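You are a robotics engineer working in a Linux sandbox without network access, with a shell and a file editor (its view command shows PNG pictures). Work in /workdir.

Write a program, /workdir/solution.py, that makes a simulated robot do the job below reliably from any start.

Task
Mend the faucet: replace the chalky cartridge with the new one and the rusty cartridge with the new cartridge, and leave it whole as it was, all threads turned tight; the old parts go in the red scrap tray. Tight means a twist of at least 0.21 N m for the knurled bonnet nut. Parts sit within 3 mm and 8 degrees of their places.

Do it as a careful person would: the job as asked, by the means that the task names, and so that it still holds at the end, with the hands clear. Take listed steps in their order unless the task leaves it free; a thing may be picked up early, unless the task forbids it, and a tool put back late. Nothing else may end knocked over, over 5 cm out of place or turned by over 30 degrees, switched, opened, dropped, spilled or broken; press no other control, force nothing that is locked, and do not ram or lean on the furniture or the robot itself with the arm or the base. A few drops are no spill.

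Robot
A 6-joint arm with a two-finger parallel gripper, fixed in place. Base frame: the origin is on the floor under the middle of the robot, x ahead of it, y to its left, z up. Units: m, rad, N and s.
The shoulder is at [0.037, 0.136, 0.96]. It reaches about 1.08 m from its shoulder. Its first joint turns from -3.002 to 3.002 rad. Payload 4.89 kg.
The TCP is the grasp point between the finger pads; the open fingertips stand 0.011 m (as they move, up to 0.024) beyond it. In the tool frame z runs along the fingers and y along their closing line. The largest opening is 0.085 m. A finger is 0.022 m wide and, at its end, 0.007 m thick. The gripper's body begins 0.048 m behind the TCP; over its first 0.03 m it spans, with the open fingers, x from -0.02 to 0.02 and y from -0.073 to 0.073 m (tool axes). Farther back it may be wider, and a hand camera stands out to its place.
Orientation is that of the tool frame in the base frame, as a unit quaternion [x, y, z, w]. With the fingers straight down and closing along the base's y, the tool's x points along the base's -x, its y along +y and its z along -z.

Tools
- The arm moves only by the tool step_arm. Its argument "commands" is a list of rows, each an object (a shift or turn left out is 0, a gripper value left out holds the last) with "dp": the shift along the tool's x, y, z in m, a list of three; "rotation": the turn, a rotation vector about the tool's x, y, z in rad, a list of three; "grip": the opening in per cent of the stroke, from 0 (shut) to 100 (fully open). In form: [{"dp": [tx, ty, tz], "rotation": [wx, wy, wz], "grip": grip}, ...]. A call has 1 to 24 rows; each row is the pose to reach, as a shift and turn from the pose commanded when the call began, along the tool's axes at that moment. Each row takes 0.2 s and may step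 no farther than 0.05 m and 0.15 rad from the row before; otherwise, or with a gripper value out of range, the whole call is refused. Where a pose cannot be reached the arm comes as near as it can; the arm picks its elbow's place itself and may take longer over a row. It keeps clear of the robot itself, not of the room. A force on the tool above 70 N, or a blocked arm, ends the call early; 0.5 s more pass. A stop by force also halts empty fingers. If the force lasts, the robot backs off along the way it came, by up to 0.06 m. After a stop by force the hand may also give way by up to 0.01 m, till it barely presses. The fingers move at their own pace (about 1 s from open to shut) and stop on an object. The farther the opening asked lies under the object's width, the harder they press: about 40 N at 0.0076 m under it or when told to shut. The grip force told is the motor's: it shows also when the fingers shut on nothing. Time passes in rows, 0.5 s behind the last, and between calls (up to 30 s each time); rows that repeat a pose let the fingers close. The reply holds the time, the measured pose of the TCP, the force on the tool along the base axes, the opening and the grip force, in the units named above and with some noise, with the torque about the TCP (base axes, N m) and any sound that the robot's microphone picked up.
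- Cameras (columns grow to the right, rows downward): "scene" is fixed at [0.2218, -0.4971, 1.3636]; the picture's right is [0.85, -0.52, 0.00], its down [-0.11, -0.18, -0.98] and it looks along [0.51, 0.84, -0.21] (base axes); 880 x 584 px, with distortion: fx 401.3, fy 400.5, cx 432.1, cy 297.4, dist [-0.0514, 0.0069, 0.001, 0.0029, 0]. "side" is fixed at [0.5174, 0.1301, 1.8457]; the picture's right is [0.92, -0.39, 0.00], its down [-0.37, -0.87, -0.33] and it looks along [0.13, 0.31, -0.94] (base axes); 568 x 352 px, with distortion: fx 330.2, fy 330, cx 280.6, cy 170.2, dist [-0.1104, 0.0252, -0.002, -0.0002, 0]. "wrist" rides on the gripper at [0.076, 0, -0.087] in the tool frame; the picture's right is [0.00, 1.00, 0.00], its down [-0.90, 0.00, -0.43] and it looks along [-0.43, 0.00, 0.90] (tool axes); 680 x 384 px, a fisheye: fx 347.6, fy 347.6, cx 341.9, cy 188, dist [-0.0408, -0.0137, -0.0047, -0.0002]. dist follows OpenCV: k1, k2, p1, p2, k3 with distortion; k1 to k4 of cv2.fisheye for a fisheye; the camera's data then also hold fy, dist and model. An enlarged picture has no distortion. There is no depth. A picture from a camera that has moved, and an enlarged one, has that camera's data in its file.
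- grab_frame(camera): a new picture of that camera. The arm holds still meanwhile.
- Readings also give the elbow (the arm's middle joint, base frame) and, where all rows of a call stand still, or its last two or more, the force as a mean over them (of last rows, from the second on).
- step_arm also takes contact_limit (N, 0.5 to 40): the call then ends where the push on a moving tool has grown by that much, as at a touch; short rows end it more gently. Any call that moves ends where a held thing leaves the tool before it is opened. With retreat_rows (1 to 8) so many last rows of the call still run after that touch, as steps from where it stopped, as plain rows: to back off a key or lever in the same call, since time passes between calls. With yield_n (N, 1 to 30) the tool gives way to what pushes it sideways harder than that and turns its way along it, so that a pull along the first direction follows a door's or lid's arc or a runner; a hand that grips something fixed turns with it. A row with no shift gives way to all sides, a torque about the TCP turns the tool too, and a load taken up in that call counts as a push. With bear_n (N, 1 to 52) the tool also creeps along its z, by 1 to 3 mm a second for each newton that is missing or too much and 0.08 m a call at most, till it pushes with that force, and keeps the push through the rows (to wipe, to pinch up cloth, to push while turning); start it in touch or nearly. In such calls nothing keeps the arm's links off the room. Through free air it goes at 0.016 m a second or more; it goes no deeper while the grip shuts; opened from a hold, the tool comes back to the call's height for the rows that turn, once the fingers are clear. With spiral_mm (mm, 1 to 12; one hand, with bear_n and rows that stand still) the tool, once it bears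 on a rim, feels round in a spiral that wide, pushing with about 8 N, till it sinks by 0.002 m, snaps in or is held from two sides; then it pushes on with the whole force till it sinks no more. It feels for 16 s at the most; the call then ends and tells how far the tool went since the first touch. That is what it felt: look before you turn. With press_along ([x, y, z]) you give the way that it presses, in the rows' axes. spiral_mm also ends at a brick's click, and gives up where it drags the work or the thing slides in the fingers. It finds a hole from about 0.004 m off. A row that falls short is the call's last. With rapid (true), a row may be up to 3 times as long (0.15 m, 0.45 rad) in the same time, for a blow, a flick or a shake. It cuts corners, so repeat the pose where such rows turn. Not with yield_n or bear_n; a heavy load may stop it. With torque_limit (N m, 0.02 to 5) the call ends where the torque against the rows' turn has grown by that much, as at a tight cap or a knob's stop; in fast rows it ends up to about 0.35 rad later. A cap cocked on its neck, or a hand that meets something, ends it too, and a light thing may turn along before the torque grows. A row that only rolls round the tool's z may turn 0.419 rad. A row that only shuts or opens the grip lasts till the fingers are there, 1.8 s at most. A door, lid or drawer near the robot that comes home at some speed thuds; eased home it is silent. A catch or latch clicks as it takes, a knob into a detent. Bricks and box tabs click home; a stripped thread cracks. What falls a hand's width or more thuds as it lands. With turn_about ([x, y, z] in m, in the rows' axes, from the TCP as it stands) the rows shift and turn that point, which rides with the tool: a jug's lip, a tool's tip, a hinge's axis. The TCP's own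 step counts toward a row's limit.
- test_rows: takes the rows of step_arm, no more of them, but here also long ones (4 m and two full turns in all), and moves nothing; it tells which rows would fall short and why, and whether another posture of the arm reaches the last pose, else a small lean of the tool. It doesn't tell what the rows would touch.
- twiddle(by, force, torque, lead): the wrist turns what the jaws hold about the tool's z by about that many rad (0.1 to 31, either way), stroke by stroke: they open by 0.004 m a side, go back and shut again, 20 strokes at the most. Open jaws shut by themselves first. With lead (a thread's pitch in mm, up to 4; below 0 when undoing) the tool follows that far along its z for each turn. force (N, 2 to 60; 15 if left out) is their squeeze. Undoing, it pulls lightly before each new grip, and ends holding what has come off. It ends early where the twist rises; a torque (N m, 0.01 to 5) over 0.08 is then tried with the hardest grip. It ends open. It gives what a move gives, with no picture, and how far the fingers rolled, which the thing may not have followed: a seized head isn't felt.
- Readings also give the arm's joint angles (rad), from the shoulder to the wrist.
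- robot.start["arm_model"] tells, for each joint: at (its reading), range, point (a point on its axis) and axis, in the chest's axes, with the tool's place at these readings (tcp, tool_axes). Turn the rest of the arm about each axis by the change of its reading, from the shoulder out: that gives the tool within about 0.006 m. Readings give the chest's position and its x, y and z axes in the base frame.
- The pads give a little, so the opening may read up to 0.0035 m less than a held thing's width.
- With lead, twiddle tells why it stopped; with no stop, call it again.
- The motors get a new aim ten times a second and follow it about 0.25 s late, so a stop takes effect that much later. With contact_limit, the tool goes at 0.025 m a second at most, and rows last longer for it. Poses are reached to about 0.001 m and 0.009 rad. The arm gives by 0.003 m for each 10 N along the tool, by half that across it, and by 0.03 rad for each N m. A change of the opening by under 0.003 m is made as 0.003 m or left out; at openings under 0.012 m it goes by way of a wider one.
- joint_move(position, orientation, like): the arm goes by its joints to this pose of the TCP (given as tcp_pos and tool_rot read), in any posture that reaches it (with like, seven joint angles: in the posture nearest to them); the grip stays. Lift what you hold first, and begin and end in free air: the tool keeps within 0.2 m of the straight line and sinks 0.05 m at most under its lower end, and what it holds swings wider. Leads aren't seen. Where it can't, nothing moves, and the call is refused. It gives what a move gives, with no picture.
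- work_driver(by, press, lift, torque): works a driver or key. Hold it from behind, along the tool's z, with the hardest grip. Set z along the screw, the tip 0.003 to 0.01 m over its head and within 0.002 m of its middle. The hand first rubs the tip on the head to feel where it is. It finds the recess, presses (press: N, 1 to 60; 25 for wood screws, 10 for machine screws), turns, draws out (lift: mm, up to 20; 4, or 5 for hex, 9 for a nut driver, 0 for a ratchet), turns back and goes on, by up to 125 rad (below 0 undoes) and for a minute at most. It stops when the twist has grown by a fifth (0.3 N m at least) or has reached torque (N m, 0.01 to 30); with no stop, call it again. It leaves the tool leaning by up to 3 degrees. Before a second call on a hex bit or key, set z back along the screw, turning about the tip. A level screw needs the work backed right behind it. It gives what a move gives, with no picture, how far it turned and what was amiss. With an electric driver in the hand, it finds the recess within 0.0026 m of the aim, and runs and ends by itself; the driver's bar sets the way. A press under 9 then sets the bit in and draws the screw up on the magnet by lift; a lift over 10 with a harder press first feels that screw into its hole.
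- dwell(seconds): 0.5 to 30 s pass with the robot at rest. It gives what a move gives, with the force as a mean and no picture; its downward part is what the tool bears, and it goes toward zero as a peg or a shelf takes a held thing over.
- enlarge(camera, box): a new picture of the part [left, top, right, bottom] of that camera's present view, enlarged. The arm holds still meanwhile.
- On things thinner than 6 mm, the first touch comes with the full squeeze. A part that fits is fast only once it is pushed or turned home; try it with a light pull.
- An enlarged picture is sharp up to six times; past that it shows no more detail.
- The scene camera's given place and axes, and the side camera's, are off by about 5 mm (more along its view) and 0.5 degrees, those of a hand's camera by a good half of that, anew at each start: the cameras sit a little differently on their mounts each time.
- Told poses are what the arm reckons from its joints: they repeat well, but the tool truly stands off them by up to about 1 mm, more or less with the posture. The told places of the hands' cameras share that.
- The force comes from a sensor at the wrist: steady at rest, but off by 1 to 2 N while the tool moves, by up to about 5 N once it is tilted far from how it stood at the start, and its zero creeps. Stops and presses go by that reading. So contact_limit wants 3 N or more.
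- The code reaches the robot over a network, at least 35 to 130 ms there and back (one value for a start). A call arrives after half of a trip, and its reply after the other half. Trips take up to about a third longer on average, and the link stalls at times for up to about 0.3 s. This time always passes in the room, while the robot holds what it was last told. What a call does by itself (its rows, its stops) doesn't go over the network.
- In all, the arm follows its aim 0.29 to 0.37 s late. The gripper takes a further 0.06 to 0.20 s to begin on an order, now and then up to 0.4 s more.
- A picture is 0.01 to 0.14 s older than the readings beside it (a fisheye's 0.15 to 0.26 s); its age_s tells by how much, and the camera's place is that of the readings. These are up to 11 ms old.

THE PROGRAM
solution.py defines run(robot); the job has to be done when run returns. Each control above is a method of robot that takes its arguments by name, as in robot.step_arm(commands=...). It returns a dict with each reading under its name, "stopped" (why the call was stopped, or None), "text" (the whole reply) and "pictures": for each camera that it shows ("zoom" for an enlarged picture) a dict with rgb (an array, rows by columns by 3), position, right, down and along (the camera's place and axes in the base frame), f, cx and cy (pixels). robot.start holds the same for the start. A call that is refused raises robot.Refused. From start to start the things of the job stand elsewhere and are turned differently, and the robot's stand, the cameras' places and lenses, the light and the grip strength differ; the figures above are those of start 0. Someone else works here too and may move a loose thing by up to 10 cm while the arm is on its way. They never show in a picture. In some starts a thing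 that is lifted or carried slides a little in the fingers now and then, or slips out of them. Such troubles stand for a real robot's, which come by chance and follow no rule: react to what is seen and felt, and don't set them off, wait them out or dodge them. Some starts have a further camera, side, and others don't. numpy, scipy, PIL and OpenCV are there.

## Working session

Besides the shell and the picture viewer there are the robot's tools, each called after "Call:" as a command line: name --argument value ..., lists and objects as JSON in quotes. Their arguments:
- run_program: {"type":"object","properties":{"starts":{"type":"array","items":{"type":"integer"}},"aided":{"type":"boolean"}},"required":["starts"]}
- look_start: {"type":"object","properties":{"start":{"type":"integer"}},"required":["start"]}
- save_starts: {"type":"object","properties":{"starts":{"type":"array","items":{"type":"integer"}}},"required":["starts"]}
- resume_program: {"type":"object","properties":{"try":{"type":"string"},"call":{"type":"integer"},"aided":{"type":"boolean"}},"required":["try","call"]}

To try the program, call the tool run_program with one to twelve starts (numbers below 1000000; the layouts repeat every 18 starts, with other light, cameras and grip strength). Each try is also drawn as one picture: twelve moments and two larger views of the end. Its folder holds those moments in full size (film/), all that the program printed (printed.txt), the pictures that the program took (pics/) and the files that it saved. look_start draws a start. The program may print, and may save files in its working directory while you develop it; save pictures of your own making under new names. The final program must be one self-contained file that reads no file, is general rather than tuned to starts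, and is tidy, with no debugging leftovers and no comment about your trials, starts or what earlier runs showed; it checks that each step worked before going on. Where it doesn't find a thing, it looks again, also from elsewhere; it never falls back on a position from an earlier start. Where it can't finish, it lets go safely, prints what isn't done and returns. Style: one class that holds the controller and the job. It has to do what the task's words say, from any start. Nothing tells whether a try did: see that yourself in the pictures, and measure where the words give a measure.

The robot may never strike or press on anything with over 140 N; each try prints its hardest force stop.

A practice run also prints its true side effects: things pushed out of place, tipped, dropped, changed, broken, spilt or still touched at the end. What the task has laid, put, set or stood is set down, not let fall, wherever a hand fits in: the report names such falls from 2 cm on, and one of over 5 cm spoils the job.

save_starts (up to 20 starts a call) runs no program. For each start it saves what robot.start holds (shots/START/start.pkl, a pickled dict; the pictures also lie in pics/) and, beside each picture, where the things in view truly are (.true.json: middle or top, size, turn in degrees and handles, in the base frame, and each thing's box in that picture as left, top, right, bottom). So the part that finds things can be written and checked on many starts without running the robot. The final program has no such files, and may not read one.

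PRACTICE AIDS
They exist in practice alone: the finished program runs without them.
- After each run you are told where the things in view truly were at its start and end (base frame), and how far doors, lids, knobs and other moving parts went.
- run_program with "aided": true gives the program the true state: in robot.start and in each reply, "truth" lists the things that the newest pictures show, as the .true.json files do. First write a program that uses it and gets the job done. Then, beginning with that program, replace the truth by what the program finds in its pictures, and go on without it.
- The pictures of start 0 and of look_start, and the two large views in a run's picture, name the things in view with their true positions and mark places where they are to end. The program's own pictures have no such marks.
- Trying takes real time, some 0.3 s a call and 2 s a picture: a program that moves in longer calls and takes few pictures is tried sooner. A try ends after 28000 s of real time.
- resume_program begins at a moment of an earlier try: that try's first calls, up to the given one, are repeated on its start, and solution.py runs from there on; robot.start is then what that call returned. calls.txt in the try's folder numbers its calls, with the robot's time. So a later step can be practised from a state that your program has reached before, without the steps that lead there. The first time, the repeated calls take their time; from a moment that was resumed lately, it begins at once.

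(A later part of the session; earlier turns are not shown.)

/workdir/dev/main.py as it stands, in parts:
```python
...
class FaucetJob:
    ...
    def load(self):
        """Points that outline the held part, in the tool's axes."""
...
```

```bash
cd /workdir && sed -n 860,1291p dev/main.py; cat dev/tail.py; cat dev/mk.sh dev/ed.py
```

```text
            fit = self.fit(handle, views[handle.name], handle.foot, UP, reach=0.012, calibrate=handle is hot)
            if fit.quality < GOOD_FIT:
                raise RuntimeError(f"the {handle.name} is not where it was seen")
            handle.foot = fit.foot
            handle.lettering = self.lettering(handle, views[handle.name][0])
        if abs(self.span(hot.foot - cold.foot) - VALVE_SPACING) > 0.003:
            raise RuntimeError("the handles do not belong together")

    def locate(self, part, turning=False):
        """Find a part, last from just before its grasp, and tell that grasp."""
        seen = False
        for _ in range(6):
            place, tool = self.plan_grasp(part, turning)
            hover = place - HOVER * tool[:, 2]
            if seen and np.linalg.norm(hover - self.tcp) < 0.012 and np.trace(tool.T @ self.tool) > 2.9:
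                return place, tool
            self.grip(max(self.width, part.width + 0.016))
            self.travel(hover, tool)
            seen = self.track(part, self.shoot(self.middle(part), 0.5 * part.height + 0.02))
            if not seen:
                self.search(part)
        raise RuntimeError(f"cannot make out the {part.name}")

    def track(self, part, view):
        """Correct a part's pose from a near view; tell whether it is there."""
        tilt = FIXED if abs(part.axis[2]) > 0.999 else SPACE
        fit = self.fit(part, [view], part.foot, part.axis, tilt=tilt, reach=0.006)
        ground = fit.foot[2] + self.lowest(part, fit.axis)
        levels = [part.foot[2] + self.lowest(part, part.axis)] if part.known else []
        for level in levels + [self.seat + TABLE, self.seat + DECK]:
            if abs(level - ground) < 0.003:
                foot = fit.foot + (level - ground) * UP
                settled = self.fit(part, [view], foot, fit.axis, shift=PLANE, tilt=tilt, reach=0.002)
                if settled.quality > fit.quality - 0.1:
                    fit = settled
                    break
        if fit.quality > GOOD_FIT:
            part.foot, part.axis, part.known = fit.foot, fit.axis, True
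        return fit.quality > GOOD_FIT

    def sight_valve(self, valve):
        """Measure the bare valve from two sides."""
        views = []
        for turn in (-1.2, 1.2):
            self.travel(valve.foot + 0.11 * UP, self.facing(self.bearing(valve.foot) + turn))
            views.append(self.shoot(valve.foot + 0.02 * UP, 0.035))
        fit = self.fit(valve, views, valve.foot, UP, shift=PLANE, reach=0.004)
        if fit.quality < 0.4:
            raise RuntimeError(f"cannot make out the {valve.name}")
        self.centre(valve, fit)
        valve.sighted = True

    def centre(self, valve, reference):
        """Put a valve, with all that is on it, on the axis of something just measured."""
        for part in [part for part in self.parts if self.rides(part, valve)]:
            part.foot = np.append(reference.foot[:2], part.foot[2])

    def search(self, part):
        """Look for a part from above, first where it was last, then all over the work place."""
        middle, along, back = self.frame()
        places = [self.middle(part) - 0.05 * back] + [
            middle + right * along + behind * back
            for behind in (-0.08, 0.12, -0.25) for right in (-0.25, 0.05, 0.35)]
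        others = [other for other in self.parts if other is not part and other.colour == part.colour]
        for place in places:
            view = self.overview(place)
            eye = self.camera(view)[0]
            spots = []
            for ray in self.blobs(part, view):
                offset = self.meet(eye, ray, self.seat + 0.01) - middle
                on_deck = abs(offset @ along) < DECK_HALF_SIZE[0] and abs(offset @ back) < DECK_HALF_SIZE[1]
                level = self.seat + (DECK if on_deck else TABLE)
                spot = self.meet(eye, ray, level + 0.02)
                if ray[2] < -0.5 and self.span(spot - self.shoulder) < 1.1:
                    spots.append((self.span(spot - self.middle(part)), spot, level))
            for _, spot, level in sorted(spots, key=lambda entry: entry[0])[:6]:
                if self.recognise(part, spot, [level], self.resting_axes(part), others):
                    part.known = False
                    return
        raise RuntimeError(f"cannot find the {part.name}")

    def recognise(self, part, spot, levels, axes, others=()):
        """Try these resting poses on an enlarged view of a spot; tell whether the part is there."""
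        view = self.shoot(spot, 0.06)
        eye = self.camera(view)[0]
        shrink = 5
        mask = np.clip(self.tone(view, part.colour)[::shrink, ::shrink] / part.strength - 0.5, 0, 1)
        rays = self.rays(view, shrink * np.dstack(np.indices(mask.shape)[::-1]).astype(float))
        sight = self.unit(spot - eye)
        off_sight = np.linalg.norm(self.unit(rays) - sight, axis=-1) * np.linalg.norm(spot - eye)
        guesses = []
        for level in levels:
            for axis in axes:
                height = level - self.lowest(part, axis) + axis[2] * part.height / 2
                anchor = self.meet(eye, rays[len(mask) // 2, mask.shape[1] // 2], height) - axis * part.height / 2
                body = self.trace(part, anchor, axis, eye, rays.reshape(-1, 3))[0].reshape(mask.shape) == PAINT
                rim = ndimage.binary_dilation(body, iterations=4) & ~body
                kernel = body / max(body.sum(), 1) - rim / max(rim.sum(), 1)
                scores = np.where(off_sight < 0.04, cv2.filter2D(mask.astype(float), -1, kernel), -1)
                best = np.unravel_index(scores.argmax(), scores.shape)
                guesses.append((scores[best], self.meet(eye, rays[best], height) - axis * part.height / 2, axis))
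        guesses.sort(key=lambda guess: -guess[0])
        fits = [self.fit(part, [view], foot, axis, tilt=FIXED if abs(axis[2]) > 0.999 else SPACE, alone=True)
                for score, foot, axis in guesses[:4] if score > 0.3]
        fits = [fit for fit in fits if all(
            np.linalg.norm(fit.foot + fit.axis * part.height / 2 - self.middle(other)) > 0.018 for other in others)]
        best = max(fits, key=lambda fit: fit.quality, default=None)
        if best is None or best.quality < GOOD_FIT:
            return False
        part.foot, part.axis = best.foot, best.axis
        return True

    def blobs(self, part, view):
        """Rays to the small patches of a part's colour, the most distinct first."""
        mask = (self.tone(view, part.colour) > part.strength).astype(np.float32)
        scores = cv2.GaussianBlur(mask, (0, 0), 5) - 1.5 * cv2.GaussianBlur(mask, (0, 0), 22)
        rows, columns = np.nonzero((scores == ndimage.maximum_filter(scores, 25)) & (scores > 0.22))
        order = np.argsort(-scores[rows, columns])
        return self.unit(self.rays(view, np.column_stack([columns, rows])[order].astype(float)))

    def overview(self, place):
        """A wide view from high over a place; it also adds to the map of the bare table."""
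        tool = self.facing(self.bearing(place), -0.2)
        self.travel(self.within_reach(np.append(place[:2], self.seat + 0.25), tool[:, 2]), tool)
        if self.held is None:
            self.grip(0.085)
        view = self.shoot()
        light = np.log(cv2.GaussianBlur(view.rgb.astype(np.float32), (0, 0), 1.5) + 25)
        slope = np.hypot(*np.gradient(light, axis=(0, 1))).max(-1)
        plain = (slope < 0.012) & (np.ptp(light - np.log(self.cast), axis=-1) < 0.15)
        self.smooth |= self.to_grid(view, ndimage.binary_erosion(plain, iterations=2), self.seat + TABLE)
        return view

    def map_table(self, valve=None):
        """Map the bare table anew round a valve, or round the whole faucet."""
        middle, along, back = self.frame()
        self.smooth[:] = False
        for right in (-0.2, 0.1):
            view = self.overview(middle + right * along)
        pixels = np.rint(self.project(view, self.grid[self.bare()] + TABLE * UP)).astype(int)
        pixels = pixels[((pixels >= 0) & (pixels < view.rgb.shape[1::-1])).all(1)]
        self.balance(view.rgb[pixels[:, 1], pixels[:, 0]])
        if valve is not None:
            valve.mapped = True

    def bare(self):
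        """The smooth cells that hang together with the table just behind the faucet."""
        middle, along, back = self.frame()
        right, behind = (self.grid - middle) @ along, (self.grid - middle) @ back
        off_deck = (np.abs(right) > DECK_HALF_SIZE[0]) | (np.abs(behind) > DECK_HALF_SIZE[1])
        labels, _ = ndimage.label(ndimage.binary_opening(self.smooth & off_deck))
        votes = np.bincount(labels[(np.abs(right) < 0.2) & (np.abs(behind - 0.15) < 0.05)], minlength=2)
        return labels == 1 + votes[1:].argmax()

    def to_grid(self, view, mask, level):
        """Lay a picture's mask on the grid at this level; what the hand hides is left out."""
        points = np.dstack([self.grid[..., :2], np.full(self.grid.shape[:2], level)]).reshape(-1, 3)
        shown = self.sample(mask.astype(np.float32), self.project(view, points)) > 0.5
        shown[shown] = ~self.behind_fingers(view, points[shown])
        if self.held is not None:
            eye = self.camera(view)[0]
            shown[shown] = self.trace(self.held, self.held.foot, self.held.axis, eye, points[shown] - eye)[0] == HOLE
        return shown.reshape(self.grid.shape[:2])

    def lettering(self, handle, view):
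        """The word on a handle's cap, sampled in rings from the base's x on."""
        axes = self.swing(UP, handle.axis)
        rings = np.linspace(0.001, 0.01, 19)[:, None, None] * self.flat(np.radians(np.arange(360))) @ axes.T
        pixels = self.project(view, handle.foot + handle.height * handle.axis + rings)
        tones = np.nan_to_num(self.sample(self.tone(view, handle.colour), pixels))
        return tones - tones.mean(1, keepdims=True)

    def cap_turn(self, handle, view):
        """By how much a handle is turned from the way it first stood."""
        now = self.lettering(handle, view)
        return np.radians(np.argmax([(np.roll(handle.lettering, k, 1) * now).sum() for k in range(360)]))

    # ------------------------------------------------------------------ pictures and fitting

    def shoot(self, point=None, radius=None):
        """A picture of the hand camera: all of it, or enlarged round a point."""
        if point is None:
            return self.make_view(self.robot.grab_frame(camera="wrist")["pictures"]["wrist"])
        as_at_start = self.lens.tcp + self.lens.tool @ ((point - self.tcp) @ self.tool)
        size = np.array(self.lens.rgb.shape[1::-1])
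        distance = np.linalg.norm(as_at_start - self.lens.told[0])
        half = int(np.clip(self.lens.focal[0] * radius / distance, 57, size[1] / 2))
        centre = np.clip(self.project(self.lens, as_at_start), half, size - half).astype(int)
        box = [*(centre - half).tolist(), *(centre + half).tolist()]
        return self.make_view(self.robot.enlarge(camera="wrist", box=box)["pictures"]["zoom"])

    def make_view(self, picture):
        axes = np.column_stack([picture["right"], picture["down"], picture["along"]])
        return Record(rgb=picture["rgb"], told=(np.array(picture["position"]), Rotation.from_matrix(axes).as_matrix()),
                      focal=np.array([picture["f"], picture.get("fy", picture["f"])]),
                      centre=np.array([picture["cx"], picture["cy"]]),
                      bend=[*picture["dist"][::-1], 1] if picture.get("model") == "fisheye" else None,
                      tcp=self.tcp, tool=self.tool, width=self.width, tones={})

    def camera(self, view):
        place, axes = view.told
        return place + axes @ self.mount[:3], axes @ self.spin(self.mount[3:])

    def project(self, view, points):
        place, axes = self.camera(view)
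        local = (points - place) @ axes
        if view.bend is None:
            return local[..., :2] / np.maximum(local[..., 2:], 1e-6) * view.focal + view.centre
        off = np.linalg.norm(local[..., :2], axis=-1, keepdims=True) + 1e-12
        angle = np.arctan2(off, local[..., 2:])
        bent = np.where(angle < 1.1, angle * np.polyval(view.bend, angle ** 2), 10.0)
        return local[..., :2] / off * bent * view.focal + view.centre

    def rays(self, view, pixels):
        plane = (pixels - view.centre) / view.focal
        if view.bend is not None:
            angle = bent = np.linalg.norm(plane, axis=-1, keepdims=True) + 1e-12
            for _ in range(6):
                angle = np.minimum(bent / np.polyval(view.bend, angle ** 2), 1.3)
            plane = plane / bent * np.tan(angle)
        return np.concatenate([plane, np.ones_like(plane[..., :1])], axis=-1) @ self.camera(view)[1].T

    def balance(self, colours):
        """Take the camera's colour cast from pixels that are mostly grey."""
        colours = colours[(colours.max(1) < 250) & (colours.min(1) > 50)].astype(float)
        if len(colours) > 100:
            self.cast = np.median(colours / colours.mean(1, keepdims=True), axis=0)

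    def tone(self, view, colour):
        """How red, blue or brassy each pixel is, whatever the light."""
        if colour not in view.tones:
            rgb = cv2.GaussianBlur((view.rgb / self.cast).astype(np.float32), (0, 0), 0.8 if view.bend else 1.5)
            r, g, b = np.moveaxis(rgb, 2, 0)
            grey = (r + g + b) / 3
            tones = {"red": np.minimum(r - g, r - b) - 0.5 * np.abs(g - b),
                     "blue": np.minimum(b - r, 2 * (b - g)),
                     "brass": np.minimum(r - b, 2 * (g - b))}
            view.tones[colour] = tones[colour] / (grey + 0.25 * np.percentile(grey, 85))
        return view.tones[colour]

    @staticmethod
    def sample(image, pixels):
        return ndimage.map_coordinates(image, [pixels[..., 1], pixels[..., 0]], order=1, cval=np.nan)

    @staticmethod
    def trace(part, foot, axis, eye, rays):
        """The surface that each ray meets first (HOLE for none), and at what multiple of the ray."""
        low, high, radius, surface = np.array(part.shape).T
        height, climb = (eye - foot) @ axis, (rays @ axis)[:, None] + 1e-12
        start, across = eye - foot - height * axis, rays - climb * axis
        a, b = (across ** 2).sum(1)[:, None] + 1e-18, (across @ start)[:, None]
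        square = b * b - a * (start @ start - radius ** 2)
        root = np.sqrt(np.maximum(square, 0))
        ends = (low - height) / climb, (high - height) / climb
        enter = np.maximum((-b - root) / a, np.minimum(*ends))
        leave = np.minimum((-b + root) / a, np.maximum(*ends))
        enter[(square < 0) | (enter > leave)] = np.inf
        solid = enter.copy()
        for hole in 2 * np.flatnonzero(surface == HOLE).tolist():
            inside = (solid > enter[:, [hole]] - 1e-9) & (solid < leave[:, [hole]])
            solid = np.where(inside, leave[:, [hole]], solid)
        solid[(solid > leave - 1e-9) | (surface == HOLE)] = np.inf
        depth = solid.min(1)
        return np.where(np.isfinite(depth), surface[solid.argmin(1)], HOLE), depth

    def behind_fingers(self, view, points):
        eye = (self.camera(view)[0] - view.tcp) @ view.tool
        sights = (points - view.tcp) @ view.tool - eye + 1e-12
        inner, tip = view.width / 2 - 0.0007, self.tip_reach(view.width) + 0.002
        hidden = np.zeros(len(points), bool)
        for box in ([[-0.0125, inner, -0.02], [0.0125, inner + 0.016, tip]],
                    [[-0.021, inner, -0.08], [0.021, inner + 0.04, tip - 0.04]]):
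            for side in (1, -1):
                ends = ((np.array(box) * [1, side, 1])[:, None] - eye) / sights
                hidden |= ends.min(0).max(1) < np.minimum(ends.max(0).min(1), 1.0)
        return hidden

    def outline(self, view, part, foot, axis, alone):
        """Points, pixels and outward normals of the visible border of a part's colour."""
        eye = self.camera(view)[0]
        toward = eye - foot - (eye - foot) @ axis * axis + 1e-9
        near = self.unit(toward)
        side = np.cross(axis, near)
        points, tangents = [], []
        for low, high, radius, _ in part.shape:
            angles = np.linspace(0, 2 * np.pi, int(radius * 6000), endpoint=False)[:, None]
            for height in (low, high) if high - low > 3e-4 else (high,):
                points.append(foot + height * axis + radius * (np.cos(angles) * near + np.sin(angles) * side))
                tangents.append(np.cos(angles) * side - np.sin(angles) * near)
            graze = min(radius / np.linalg.norm(toward), 1.0)
            heights = np.arange(low + 0.0007, high, 0.001)[:, None]
            for sign in (1, -1):
                points.append(foot + heights * axis + radius * (graze * near + sign * np.sqrt(1 - graze ** 2) * side))
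                tangents.append(axis + 0 * heights)
        points, tangents = np.vstack(points), np.vstack(tangents)
        pixels = self.project(view, points)
        normals = self.unit((self.project(view, points + 1e-4 * tangents) - pixels)[:, ::-1] * [1, -1])
        ahead, behind = (self.trace(part, foot, axis, eye, self.rays(view, pixels + sign * normals))[0] == PAINT
                         for sign in (0.4, -0.4))
        normals[ahead] *= -1
        keep = (ahead != behind) & ~self.behind_fingers(view, points)
        for other in () if alone or part is self.held else self.parts:
            if other is not part and self.span(other.foot - foot) < 0.06:
                keep &= self.trace(other, other.foot, other.axis, eye, points - eye)[1] > 0.999
        return points[keep], pixels[keep], normals[keep]

    def edges(self, view, part, foot, axis, reach, alone):
        """For each outline point: the way across the edge, how far the picture's edge lies off, its weight."""
        points, pixels, normals = self.outline(view, part, foot, axis, alone)
        slopes = np.column_stack([((self.project(view, points + nudge) - pixels) * normals).sum(1)
                                  for nudge in 1e-5 * SPACE]) / 1e-5
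        scales = np.linalg.norm(slopes, axis=1, keepdims=True)
        steps = np.linspace(-reach, reach, 41)
        spread = np.maximum(1.0, reach / 12 * scales)
        inner, outer = (self.sample(self.tone(view, part.colour),
                                    pixels[:, None] + (steps * scales + sign * spread)[..., None] * normals[:, None])
                        for sign in (-1, 1))
        seen = np.isfinite(inner + outer).all(1)
        drops = (inner - outer)[seen]
        best = np.clip((drops * (1 - 0.6 * (steps / reach) ** 2)).argmax(1), 1, 39)
        before, peak, after = (drops[np.arange(len(drops)), best + k] for k in (-1, 0, 1))
        finer = np.clip((before - after) / np.minimum(2 * (before - 2 * peak + after), -1e-9), -1, 1)
        weights = np.clip(peak / min(0.08, 0.5 * part.strength) - 0.15, 0, 1)
        return points[seen], (slopes / scales)[seen], steps[best] + finer * reach / 20, weights

    def fit(self, part, views, foot, axis, shift=SPACE, tilt=FIXED, reach=0.005, calibrate=False, alone=False):
        """Draw a part's outline onto the colour edges; the quality is the share of it that then lies on one."""
        for reach in np.geomspace(reach, 0.0008, 7):
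            middle = foot + axis * part.height / 2
            rows, offsets, weights = [], [], []
            for view in views:
                points, across, offset, weight = self.edges(view, part, foot, axis, reach, alone)
                row = [across @ shift.T, 25 * np.cross(points - middle, across) @ tilt.T]
                if calibrate:
                    eye, axes = self.camera(view)
                    row += [-across @ axes, -2 * np.cross(points - eye, across) @ axes]
                rows.append(np.hstack(row))
                offsets.append(offset)
                weights.append(weight)
            rows, offsets, weights = np.vstack(rows), np.concatenate(offsets), np.concatenate(weights)
            if len(rows) < 25:
                return Record(foot=foot, axis=axis, quality=0.0)
            step = np.zeros(rows.shape[1])
            for spread in reach * np.array([1.0, 0.5, 0.3, 0.2]):
                weighted = rows.T * weights / (1 + ((offsets - rows @ step) / spread) ** 2) ** 2
                step = np.linalg.solve(weighted @ rows + 0.02 * np.eye(len(step)), weighted @ offsets)
            moves, turns, mount = np.split(step, [len(shift), len(shift) + len(tilt)])
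            axis = self.spin(25 * turns @ tilt) @ axis
            foot = middle + moves @ shift - axis * part.height / 2
            if calibrate:
                self.mount = self.mount + mount * [1, 1, 1, 2, 2, 2]
        return Record(foot=foot, axis=axis, quality=np.mean(weights * (np.abs(offsets - rows @ step) < 0.0004)))

    # ------------------------------------------------------------------ geometry

    @staticmethod
    def make_part(kind, name, colour, strength, foot=None):
        return Record(**kind, name=name, colour=colour, strength=strength, foot=foot, axis=UP, known=True)

    def frame(self):
        """The faucet's middle at the height of the seat, the way from hot to cold, and the way to its back."""
        hot, cold = (valve.foot for valve in self.valves)
        middle, along = (hot + cold) / 2, self.unit((cold - hot) * [1, 1, 0])
        back = np.cross(UP, along)
        return middle, along, back * np.sign(back @ (middle - self.shoulder))

    def rides(self, part, valve):
        return part.axis[2] > 0.94 and self.span(self.middle(part) - valve.foot) < 0.007

    @staticmethod
    def upright(part):
        return part.axis[2] > 0.9

    @staticmethod
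    def middle(part):
        return part.foot + part.axis * part.height / 2

    def top(self, part):
        return part.foot[2] - self.lowest(part, -part.axis)

    @staticmethod
    def lowest(part, axis):
        """The height of a part's lowest point over its foot."""
        return min(min(low * axis[2], high * axis[2]) - radius * np.hypot(*axis[:2])
                   for low, high, radius, _ in part.shape)

    def resting_axes(self, part):
        return [UP, -UP] + [self.resting_axis(part, self.flat(k * np.pi / 12)) for k in range(24)]

    def resting_axis(self, part, axis):
        """The nearest axis with which a part rests on level ground."""
        if abs(axis[2]) > 0.7:
            return np.sign(axis[2]) * UP
        return self.unit(self.unit(axis * [1, 1, 0]) + part.lying * UP)

    def bearing(self, place):
        return np.arctan2((place - self.shoulder)[..., 1], (place - self.shoulder)[..., 0])

    @staticmethod
    def facing(heading, lean=0.0):
        """The tool pointing down, its camera looking toward the heading and its fingers leaning that way."""
        return Rotation.from_euler("ZY", [heading, -lean]).as_matrix() @ np.diag([-1.0, 1.0, -1.0])

    @classmethod
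    def swing(cls, start, end):
        """The least rotation from one direction to another."""
        normal = np.cross(start, end)
        return cls.spin(cls.unit(normal) * np.arctan2(np.linalg.norm(normal), start @ end))

    @staticmethod
    def spin(vector):
        return Rotation.from_rotvec(vector).as_matrix()

    @staticmethod
    def meet(eye, ray, level):
        return eye + ray * (level - eye[2]) / min(ray[2], -1e-6)

    @staticmethod
    def flat(angle):
        return np.stack([np.cos(angle), np.sin(angle), np.zeros_like(angle)], -1)

    @staticmethod
    def span(vector):
        return np.linalg.norm(vector[..., :2], axis=-1)

    @staticmethod
    def unit(vector):
        return vector / (np.linalg.norm(vector, axis=-1, keepdims=True) + 1e-15)


def run(robot):
    FaucetJob(robot).run()


# ===== development instrumentation =====
import pickle as _pk, functools as _ft, time as _tm
np.set_printoptions(precision=4, suppress=True, linewidth=220)
class _Proxy:
    def __init__(s, robot, out):
        s._r = robot; s.start = robot.start; s.Refused = robot.Refused; s.log = []; s.out = out; s.n = 0; s.t = 0; s.truth = {}; s.limit = globals().get('LIMIT', 10**9)
    def __getattr__(s, name):
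        f = getattr(s._r, name)
        def call(**kw):
            s.n += 1
            if s.n > s.limit: raise KeyboardInterrupt
            try: o = f(**kw)
            except s.Refused as e:
                s.log.append((name, kw, str(e))); s.out(f'  [{s.n}] REFUSED {e}'); raise
            r = dict(o)
            if r.get('pictures'): r['pictures'] = {k: {a: b for a, b in v.items() if a != 'rgb'} for k, v in r['pictures'].items()}
            s.log.append((name, kw, r)); s.t = o.get('time_s', s.t)
            if 'truth' in o and o.get('pictures'): s.truth = o['truth']
            if name == 'step_arm':
                opt = {k: v for k, v in kw.items() if k != 'commands'}; c = kw['commands']
                s.out(f"  [{s.n}] t{s.t:.0f} {len(c)}r {'g%.0f' % c[0]['grip'] if 'grip' in c[0] else ''}{opt or ''} p{o['tcp_pos']} q6 {o['joint angles'][-1]} F{o['wrist_force']} Tz{o['torque'][2]} w{o['gripper_width']} {(o['stopped'] or '')[:110]} {o.get('heard') or ''}")
            else: s.out(f"  [{s.n}] {name} {kw.get('box', '')}")
            return o
        return call
def _instrument(job, px, out):
    def terr(part, foot=None, axis=None):
        foot = part.foot if foot is None else foot; axis = part.axis if axis is None else axis
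        m = foot + axis * part.height / 2; key = part.name.split()[-1]
        c = [np.array(t['centre']) - m for t in px.truth if key in t['name'] and 'centre' in t and 'union' not in t['name'] and 'holder' not in t['name']]
        return f'err{(-min(c, key=np.linalg.norm) * 1e3).round(1)}' if c else ''
    def wrap(name, after=None, before=None):
        f = getattr(job, name)
        @_ft.wraps(f)
        def g(*a, **k):
            if before: out(f'{name} {before(*a, **k)}')
            r = f(*a, **k)
            if after: out(f'{name}: {after(r, *a, **k)}')
            return r
        setattr(job, name, g)
    for n in ('take_off_handle', 'take_off_nut', 'scrap_cartridge', 'fit_cartridge', 'fit_nut', 'fit_handle', 'tighten', 'unscrew', 'press_home'):
        wrap(n, before=lambda v: f'== {v.name} call {px.n}')
    for n in ('search', 'turn_up', 'pick'): wrap(n, before=lambda p, *a, **k: f'{p.name} {p.foot} {p.axis}')
    wrap('fit', after=lambda r, p, v, *a, **k: f'[{px.n}] {p.name} q{r.quality:.2f} {r.foot} {r.axis} {terr(p, r.foot, r.axis)}')
    wrap('calibrate', after=lambda r, h, c: f'mount {job.mount * 1e3} cast {job.cast}')
    wrap('measure_hold', after=lambda r: f'{job.held.name} hold {job.held.hold[0] * 1e3} {job.held.hold[1]}')
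    wrap('plan_placing', after=lambda r, *a, **k: f'{r[0]} {r[1]} z{r[2][:, 2]} x{r[2][:, 0]}')
    wrap('cap_turn', after=lambda r, *a: f'{np.degrees(r)}')
    wrap('centre', before=lambda v, r: f'{v.name} moves {(r.foot - v.foot)[:2] * 1e3}')
def run(robot):
    lines = []; px = _Proxy(robot, lines.append); job = FaucetJob(px); _instrument(job, px, lines.append)
    import builtins
    def say(*a): builtins.print(f'[{px.n}]', *a); lines.append('PRINT ' + ' '.join(map(str, a)))
    globals()['print'] = say
    try:
        if 'scenario' in globals(): scenario(job, px)
        else: job.run()
    except KeyboardInterrupt: say('call limit')
    except Exception:
        import traceback; say(traceback.format_exc()[-900:])
    finally:
        open('log.txt', 'w').write('\n'.join(lines))
        st = dict(robot.start); st['pictures'] = {'wrist': st['pictures']['wrist']}
        _pk.dump((st, px.log), open('replies.pkl', 'wb'))
#!/bin/bash
# mk.sh [extra.py ...] : builds the instrumented solution; mk.sh clean : the final one
cd /workdir
if [ "$1" = clean ]; then cp dev/main.py solution.py; else cat dev/main.py dev/tail.py "$@" > solution.py; fi
python3 -m py_compile solution.py && rm -rf __pycache__
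import re
class Ed:
    def __init__(s, f='/workdir/dev/main.py'): s.f=f; s.t=open(f).read()
    def rep(s,a,b):
        assert s.t.count(a)==1, (s.t.count(a), a); s.t=s.t.replace(a,b)
    def method(s,name,body):
        m=re.search(r'(    @\w+\n)?    def %s\(.*?(?=\n    (def |@|# ---)|\n\ndef )'%name,s.t,re.S); assert m,name
        s.t=s.t[:m.start()]+(body.strip('\n')+'\n' if body.strip() else '')+s.t[m.end()+(0 if body.strip() else 1):]
    def save(s): open(s.f,'w').write(s.t)
```

```bash
cd /workdir && cut -c1-220 runs/015_start1/log.txt | head -12; python3 - <<'E'
import pickle
st,log=pickle.load(open('runs/015_start1/replies.pkl','rb'))
for k,v in st.items():
    if k not in('pictures','truth','text','arm_model'): print(k,v)
print(log[0][1]['commands'])
print(log[0][2]['text'])
E
```

```text
  [1] t3 10r  p[0.3229, 0.5056, 1.1367] q6 -0.129 F[0.2, 0.0, -0.7] Tz-0.02 w0.0851  
  [2] grab_frame 
  [3] enlarge [73, 168, 187, 282]
fit: [3] hot handle q0.90 [0.5756 0.4206 0.8254] [0. 0. 1.] err[ 0.6 -1.4  0.9]
fit: [3] hot handle q0.90 [0.5756 0.4206 0.8254] [0. 0. 1.] err[ 0.6 -1.4  0.9]
fit: [3] hot handle q0.12 [0.531  0.4267 0.8769] [0. 0. 1.] err[-44.    4.7  52.4]
fit: [3] hot handle q0.49 [0.6099 0.4159 0.7732] [0. 0. 1.] err[ 34.9  -6.1 -51.3]
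  [4] enlarge [154, 270, 268, 384]
fit: [4] cold handle q0.07 [0.6017 0.6234 0.826 ] [0. 0. 1.] err[ 26.7 201.4   1.5]
  [5] enlarge [233, 189, 347, 303]
fit: [5] cold handle q0.14 [0.424  0.5523 0.7923] [0. 0. 1.] err[-151.   130.3  -32.2]
  [6] enlarge [0, 129, 114, 243]
stopped None
time_s 0.0
tcp_pos [0.313, 0.3959, 1.057]
tool_rot [-0.001, 1.0, 0.0, 0.0]
wrist_force [-0.2, 0.1, -0.1]
torque [-0.01, -0.03, 0.0]
gripper_width 0.0851
grasp_force 0.0
joint angles [0.712, -0.077, 0.0, 1.864, 1.789, 1.571, 0.712]
elbow [0.0309, -0.016, 1.384]
chest position [0.0, -0.0001, 0.9598]
chest axes [[1.0, 0.0004, 0.0], [-0.0004, 1.0, 0.0], [0.0, 0.0, 1.0]]
[{'dp': [-0.0012341738753754775, 0.013204525047791663, -0.009629775510624494], 'rotation': [0.02410584048580173, 0.017694736510673357, -0.12536260861420115]}, {'dp': [-0.0024829978167789377, 0.02656579232427426, -0.01937385975025374], 'rotation': [0.046399677473322784, 0.0387524691510563, -0.2505388743740783]}, {'dp': [-0.003745829812975781, 0.040076932899876454, -0.029227243356602983], 'rotation': [0.06657583716626707, 0.06307419854614287, -0.37548204292526643]}, {'dp': [-0.005022106264136262, 0.05373191677492223, -0.03918552878087711], 'rotation': [0.0843280401762392, 0.09054077481793592, -0.5001422476010926]}, {'dp': [-0.006311386770429314, 0.0675260320763799, -0.04924527975563264], 'rotation': [0.09935103611185414, 0.12101378861795194, -0.6244715929409258]}, {'dp': [-0.007613203502324776, 0.08145427345867201, -0.05940284599022383], 'rotation': [0.11133988543908856, 0.15433204243899432, -0.7484104058583796]}, {'dp': [-0.008927179235189264, 0.09551260496526033, -0.06965528414853717], 'rotation': [0.11999277391585161, 0.1903141754378559, -0.8718996077778303]}, {'dp': [-0.010252981486547278, 0.10969746933953611, -0.08000000000000007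], 'rotation': [0.12501140468164837, 0.2287579512256084, -0.9948769949957614]}, {'dp': [-0.010252981486547278, 0.10969746933953611, -0.08000000000000007], 'rotation': [0.12501140468164837, 0.2287579512256084, -0.9948769949957614]}, {'dp': [-0.010252981486547278, 0.10969746933953611, -0.08000000000000007], 'rotation': [0.12501140468164837, 0.2287579512256084, -0.9948769949957614]}]
time_s: 2.8
tcp_pos: [0.3229, 0.5056, 1.1367]
tool_rot: [-0.477, 0.87, -0.06, -0.109]
wrist_force: [0.2, 0.0, -0.7]
mean force: [0.26, -0.13, -0.48]
torque: [-0.03, 0.03, -0.02]
gripper_width: 0.0851
grasp_force: 0.1
joint angles: [0.869, 0.304, 0.0, 1.19, 1.246, 1.604, -0.129]
elbow: [0.1371, 0.1021, 1.3659]
joints allow a turn about the tool's z of: [3.142, -2.793]
chest position: [0.0, -0.0001, 0.9598]
chest axes: [[1.0, 0.0, 0.0], [0.0, 1.0, 0.0], [0.0, 0.0, 1.0]]
```

```bash
cd /workdir && cut -c1-170 runs/015_start1/log.txt | sed -n 13,135p | grep -v "^  \[.*enlarge"
```

```text
fit: [6] cold handle q0.48 [0.7183 0.271  0.8249] [0. 0. 1.] err[ 3.3 -3.   0.4]
fit: [7] cold handle q0.37 [0.7782 0.3797 0.8308] [0. 0. 1.] err[ 63.2 105.7   6.3]
fit: [8] cold handle q0.28 [0.8501 0.3285 0.8119] [0. 0. 1.] err[135.1  54.5 -12.6]
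fit: [9] hot handle q0.32 [0.658  0.2626 0.8983] [0. 0. 1.] err[-57.  -11.4  73.8]
fit: [9] hot handle q0.10 [0.5729 0.2903 0.9496] [0. 0. 1.] err[  -2.1 -131.7  125.1]
fit: [9] hot handle q0.35 [0.757  0.204  0.8028] [0. 0. 1.] err[ 42.  -70.  -21.7]
fit: [10] hot handle q0.12 [0.6276 0.2978 0.93  ] [0. 0. 1.] err[-87.4  23.8 105.5]
fit: [11] hot handle q0.19 [0.9472 0.2183 0.6418] [0. 0. 1.] err[ 232.2  -55.7 -182.7]
fit: [11] hot handle q0.13 [0.8651 0.2473 0.7089] [0. 0. 1.] err[ 150.1  -26.7 -115.6]
fit: [11] hot handle q0.11 [0.7925 0.2723 0.7676] [0. 0. 1.] err[ 77.5  -1.7 -56.9]
fit: [11] hot handle q0.19 [1.0083 0.1956 0.5911] [0. 0. 1.] err[ 293.3  -78.4 -233.4]
  [12] t8 13r  p[-0.0186, 0.6005, 1.1373] q6 -0.105 F[0.5, 0.5, -0.7] Tz-0.03 w0.0851  
  [13] grab_frame 
  [14] t14 22r  p[0.5521, 0.2349, 1.1362] q6 -0.182 F[-0.1, 0.0, -0.4] Tz-0.01 w0.0851  
  [15] grab_frame 
fit: [17] hot handle q0.16 [0.6735 0.2232 0.9494] [0. 0. 1.] err[-41.5 -50.8 124.9]
fit: [17] hot handle q0.12 [0.6977 0.228  0.9177] [0. 0. 1.] err[-17.3 -46.   93.2]
fit: [17] hot handle q0.12 [0.7275 0.2354 0.8774] [0. 0. 1.] err[ 12.5 -38.6  52.9]
fit: [17] hot handle q0.10 [0.8154 0.2422 0.7718] [0. 0. 1.] err[100.4 -31.8 -52.7]
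fit: [18] hot handle q0.08 [0.6952 0.1978 0.8619] [0. 0. 1.] err[-19.8 -76.2  37.4]
fit: [18] hot handle q0.07 [0.6504 0.2014 0.9419] [0. 0. 1.] err[-64.6 -72.6 117.4]
fit: [18] hot handle q0.09 [0.7457 0.1934 0.7717] [0. 0. 1.] err[ 30.7 -80.6 -52.8]
fit: [18] hot handle q0.11 [0.8146 0.188  0.6503] [0. 0. 1.] err[  99.6  -86.  -174.2]
  [21] t18 24r  p[0.1618, 0.3424, 1.1372] q6 -0.154 F[0.6, 0.0, -1.0] Tz-0.02 w0.0851  
  [22] t20 5r  p[0.1305, 0.4422, 1.1403] q6 -0.077 F[0.3, -0.2, -0.7] Tz-0.02 w0.0851  
  [23] grab_frame 
fit: [24] hot handle q0.00 [1.2562 0.6608 0.5776] [0. 0. 1.] err[ 541.2  386.8 -246.9]
fit: [24] hot handle q0.00 [0.7745 0.5357 0.8645] [0. 0. 1.] err[199.5 113.7  40. ]
fit: [24] hot handle q0.00 [0.851  0.5509 0.8193] [0. 0. 1.] err[276.  128.9  -5.2]
fit: [24] hot handle q0.00 [1.0411 0.602  0.7121] [0. 0. 1.] err[ 326.1  328.  -112.4]
fit: [25] hot handle q0.84 [0.58   0.4208 0.823 ] [0. 0. 1.] err[ 5.  -1.2 -1.5]
fit: [25] hot handle q0.89 [0.5788 0.4207 0.824 ] [0. 0. 1.] err[ 3.8 -1.3 -0.5]
fit: [25] hot handle q0.65 [0.6452 0.4249 0.7647] [0. 0. 1.] err[ 70.2   2.9 -59.8]
fit: [25] hot handle q0.48 [0.7622 0.4338 0.6618] [0. 0. 1.] err[  47.2  159.8 -162.7]
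fit: [26] hot handle q0.21 [0.5849 0.2072 0.9459] [0. 0. 1.] err[-130.1  -66.8  121.4]
fit: [26] hot handle q0.23 [0.6529 0.1813 0.9045] [0. 0. 1.] err[-62.1 -92.7  80. ]
fit: [28] hot handle q0.78 [0.5781 0.4208 0.8245] [0. 0. 1.] err[ 3.1 -1.2  0. ]
fit: [28] hot handle q0.79 [0.5781 0.4208 0.8245] [0. 0. 1.] err[ 3.1 -1.2  0. ]
fit: [28] hot handle q0.78 [0.5781 0.4208 0.8245] [0. 0. 1.] err[ 3.1 -1.2  0. ]
fit: [28] hot handle q0.09 [0.4727 0.4105 0.901 ] [0. 0. 1.] err[-102.3  -11.5   76.5]
  [29] t23 24r  p[0.1494, 0.3482, 1.1372] q6 -0.143 F[0.0, 0.5, -0.4] Tz0.0 w0.0851  
  [30] t25 8r  p[0.3221, 0.4659, 1.1384] q6 -0.204 F[-0.6, 0.2, -0.7] Tz0.01 w0.0851  
  [31] grab_frame 
fit: [32] hot handle q0.91 [0.5754 0.4206 0.8256] [0. 0. 1.] err[ 0.4 -1.4  1.1]
fit: [32] hot handle q0.91 [0.5754 0.4206 0.8256] [0. 0. 1.] err[ 0.4 -1.4  1.1]
fit: [32] hot handle q0.11 [0.5326 0.4242 0.8774] [0. 0. 1.] err[-42.4   2.2  52.9]
fit: [32] hot handle q0.44 [0.6163 0.4205 0.763 ] [0. 0. 1.] err[ 41.3  -1.5 -61.5]
fit: [33] cold handle q0.13 [0.4242 0.5437 0.7935] [0. 0. 1.] err[-150.8  121.7  -31. ]
fit: [34] cold handle q0.00 [0.624  0.5983 0.8256] [0. 0. 1.] err[ 49.  176.3   1.1]
fit: [35] cold handle q0.34 [0.784 0.371 0.826] [0. 0. 1.] err[69.  97.   1.5]
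fit: [36] cold handle q0.60 [0.7125 0.2735 0.8304] [0. 0. 1.] err[-2.5 -0.5  5.9]
  [37] t28 2r g100 p[0.3221, 0.4659, 1.1384] q6 -0.204 F[-0.4, 0.5, -0.6] Tz0.01 w0.0851  
  [38] t31 12r  p[0.2426, 0.7687, 1.0177] q6 -0.15 F[0.2, -0.6, -0.2] Tz0.0 w0.0851  
fit: [39] cold handle q0.00 [0.7125 0.2735 0.8304] [0. 0. 1.] err[-2.5 -0.5  5.9]
  [40] t36 20r  p[0.4119, 0.7481, 0.9858] q6 2.08 F[-0.2, 0.2, -0.3] Tz0.0 w0.0851  
  [42] t38 4r  p[0.3441, 0.7425, 0.98] q6 2.133 F[0.6, -0.1, -0.8] Tz0.0 w0.0851  
fit: [43] hot handle q0.00 [0.5754 0.4206 0.8256] [0. 0. 1.] err[ 0.4 -1.4  1.1]
  [44] t41 13r  p[0.4284, 0.6891, 1.0689] q6 0.639 F[-0.1, 0.3, -0.5] Tz-0.01 w0.0851  
  [46] t45 14r  p[0.4831, 0.6358, 0.9779] q6 -0.97 F[0.0, 0.2, 0.1] Tz0.01 w0.0851  
  [48] t48 13r  p[0.5167, 0.5883, 0.9771] q6 -2.473 F[0.1, 0.2, -0.6] Tz-0.01 w0.0851  
  [50] t53 20r  p[0.5637, 0.5784, 0.9895] q6 -0.134 F[-0.1, 0.0, -0.2] Tz-0.02 w0.0851  
  [52] t56 8r  p[0.5247, 0.4902, 0.9889] q6 -0.213 F[0.0, 0.2, 0.1] Tz-0.01 w0.0851  
fit: [53] hot handle q0.89 [0.5752 0.4221 0.8245] [0. 0. 1.] err[ 0.2  0.1 -0. ]
fit: [53] cold handle q0.00 [0.7125 0.2735 0.8304] [0. 0. 1.] err[-2.5 -0.5  5.9]
PRINT Trying again to find the faucet: the cold handle is not where it was seen
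  [54] t57 2r g100 p[0.5247, 0.4903, 0.9888] q6 -0.213 F[-0.2, 0.3, 0.0] Tz-0.03 w0.0851  
  [55] t59 4r  p[0.5244, 0.4902, 1.0391] q6 -0.213 F[-0.1, -0.3, -0.3] Tz-0.02 w0.0851  
  [56] t62 9r  p[0.307, 0.5435, 1.1371] q6 -0.131 F[0.7, 0.4, -0.9] Tz-0.04 w0.0851  
  [57] grab_frame 
fit: [58] hot handle q0.87 [0.576  0.4218 0.8233] [0. 0. 1.] err[ 1.  -0.2 -1.2]
fit: [58] hot handle q0.87 [0.576  0.4218 0.8233] [0. 0. 1.] err[ 1.  -0.2 -1.2]
fit: [58] hot handle q0.10 [0.5258 0.4368 0.8806] [0. 0. 1.] err[-49.2  14.8  56.1]
fit: [58] hot handle q0.55 [0.6126 0.4122 0.7701] [0. 0. 1.] err[ 37.6  -9.8 -54.4]
fit: [59] cold handle q0.12 [0.4222 0.5606 0.7919] [0. 0. 1.] err[-152.8  138.6  -32.6]
fit: [60] cold handle q0.40 [0.7215 0.27   0.8196] [0. 0. 1.] err[ 6.5 -4.  -4.9]
fit: [61] cold handle q0.20 [0.7836 0.4018 0.8332] [0. 0. 1.] err[ 68.6 127.8   8.7]
fit: [63] hot handle q0.00 [1.2212 0.5955 0.646 ] [0. 0. 1.] err[ 506.2  321.5 -178.5]
fit: [63] hot handle q0.00 [1.3499 0.6031 0.575 ] [0. 0. 1.] err[ 634.9  329.1 -249.5]
fit: [63] hot handle q0.00 [1.1009 0.5812 0.7095] [0. 0. 1.] err[ 385.9  307.2 -115. ]
fit: [63] hot handle q0.00 [0.9076 0.5551 0.8167] [0. 0. 1.] err[192.6 281.1  -7.8]
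fit: [64] hot handle q0.25 [0.8928 0.1257 0.7193] [0. 0. 1.] err[ 177.8 -148.3 -105.2]
fit: [64] hot handle q0.22 [0.644  0.3025 0.9117] [0. 0. 1.] err[-71.   28.5  87.2]
fit: [64] hot handle q0.15 [0.9727 0.1032 0.5744] [0. 0. 1.] err[ 257.7 -170.8 -250.1]
fit: [64] hot handle q0.40 [0.9196 0.1061 0.6512] [0. 0. 1.] err[ 204.6 -167.9 -173.3]
fit: [65] hot handle q0.15 [0.7453 0.2967 0.8035] [0. 0. 1.] err[ 30.3  22.7 -21. ]
fit: [65] hot handle q0.17 [0.7748 0.2847 0.7804] [0. 0. 1.] err[ 59.8  10.7 -44.1]
fit: [65] hot handle q0.11 [0.849  0.2501 0.7184] [0. 0. 1.] err[ 134.   -23.9 -106.1]
```

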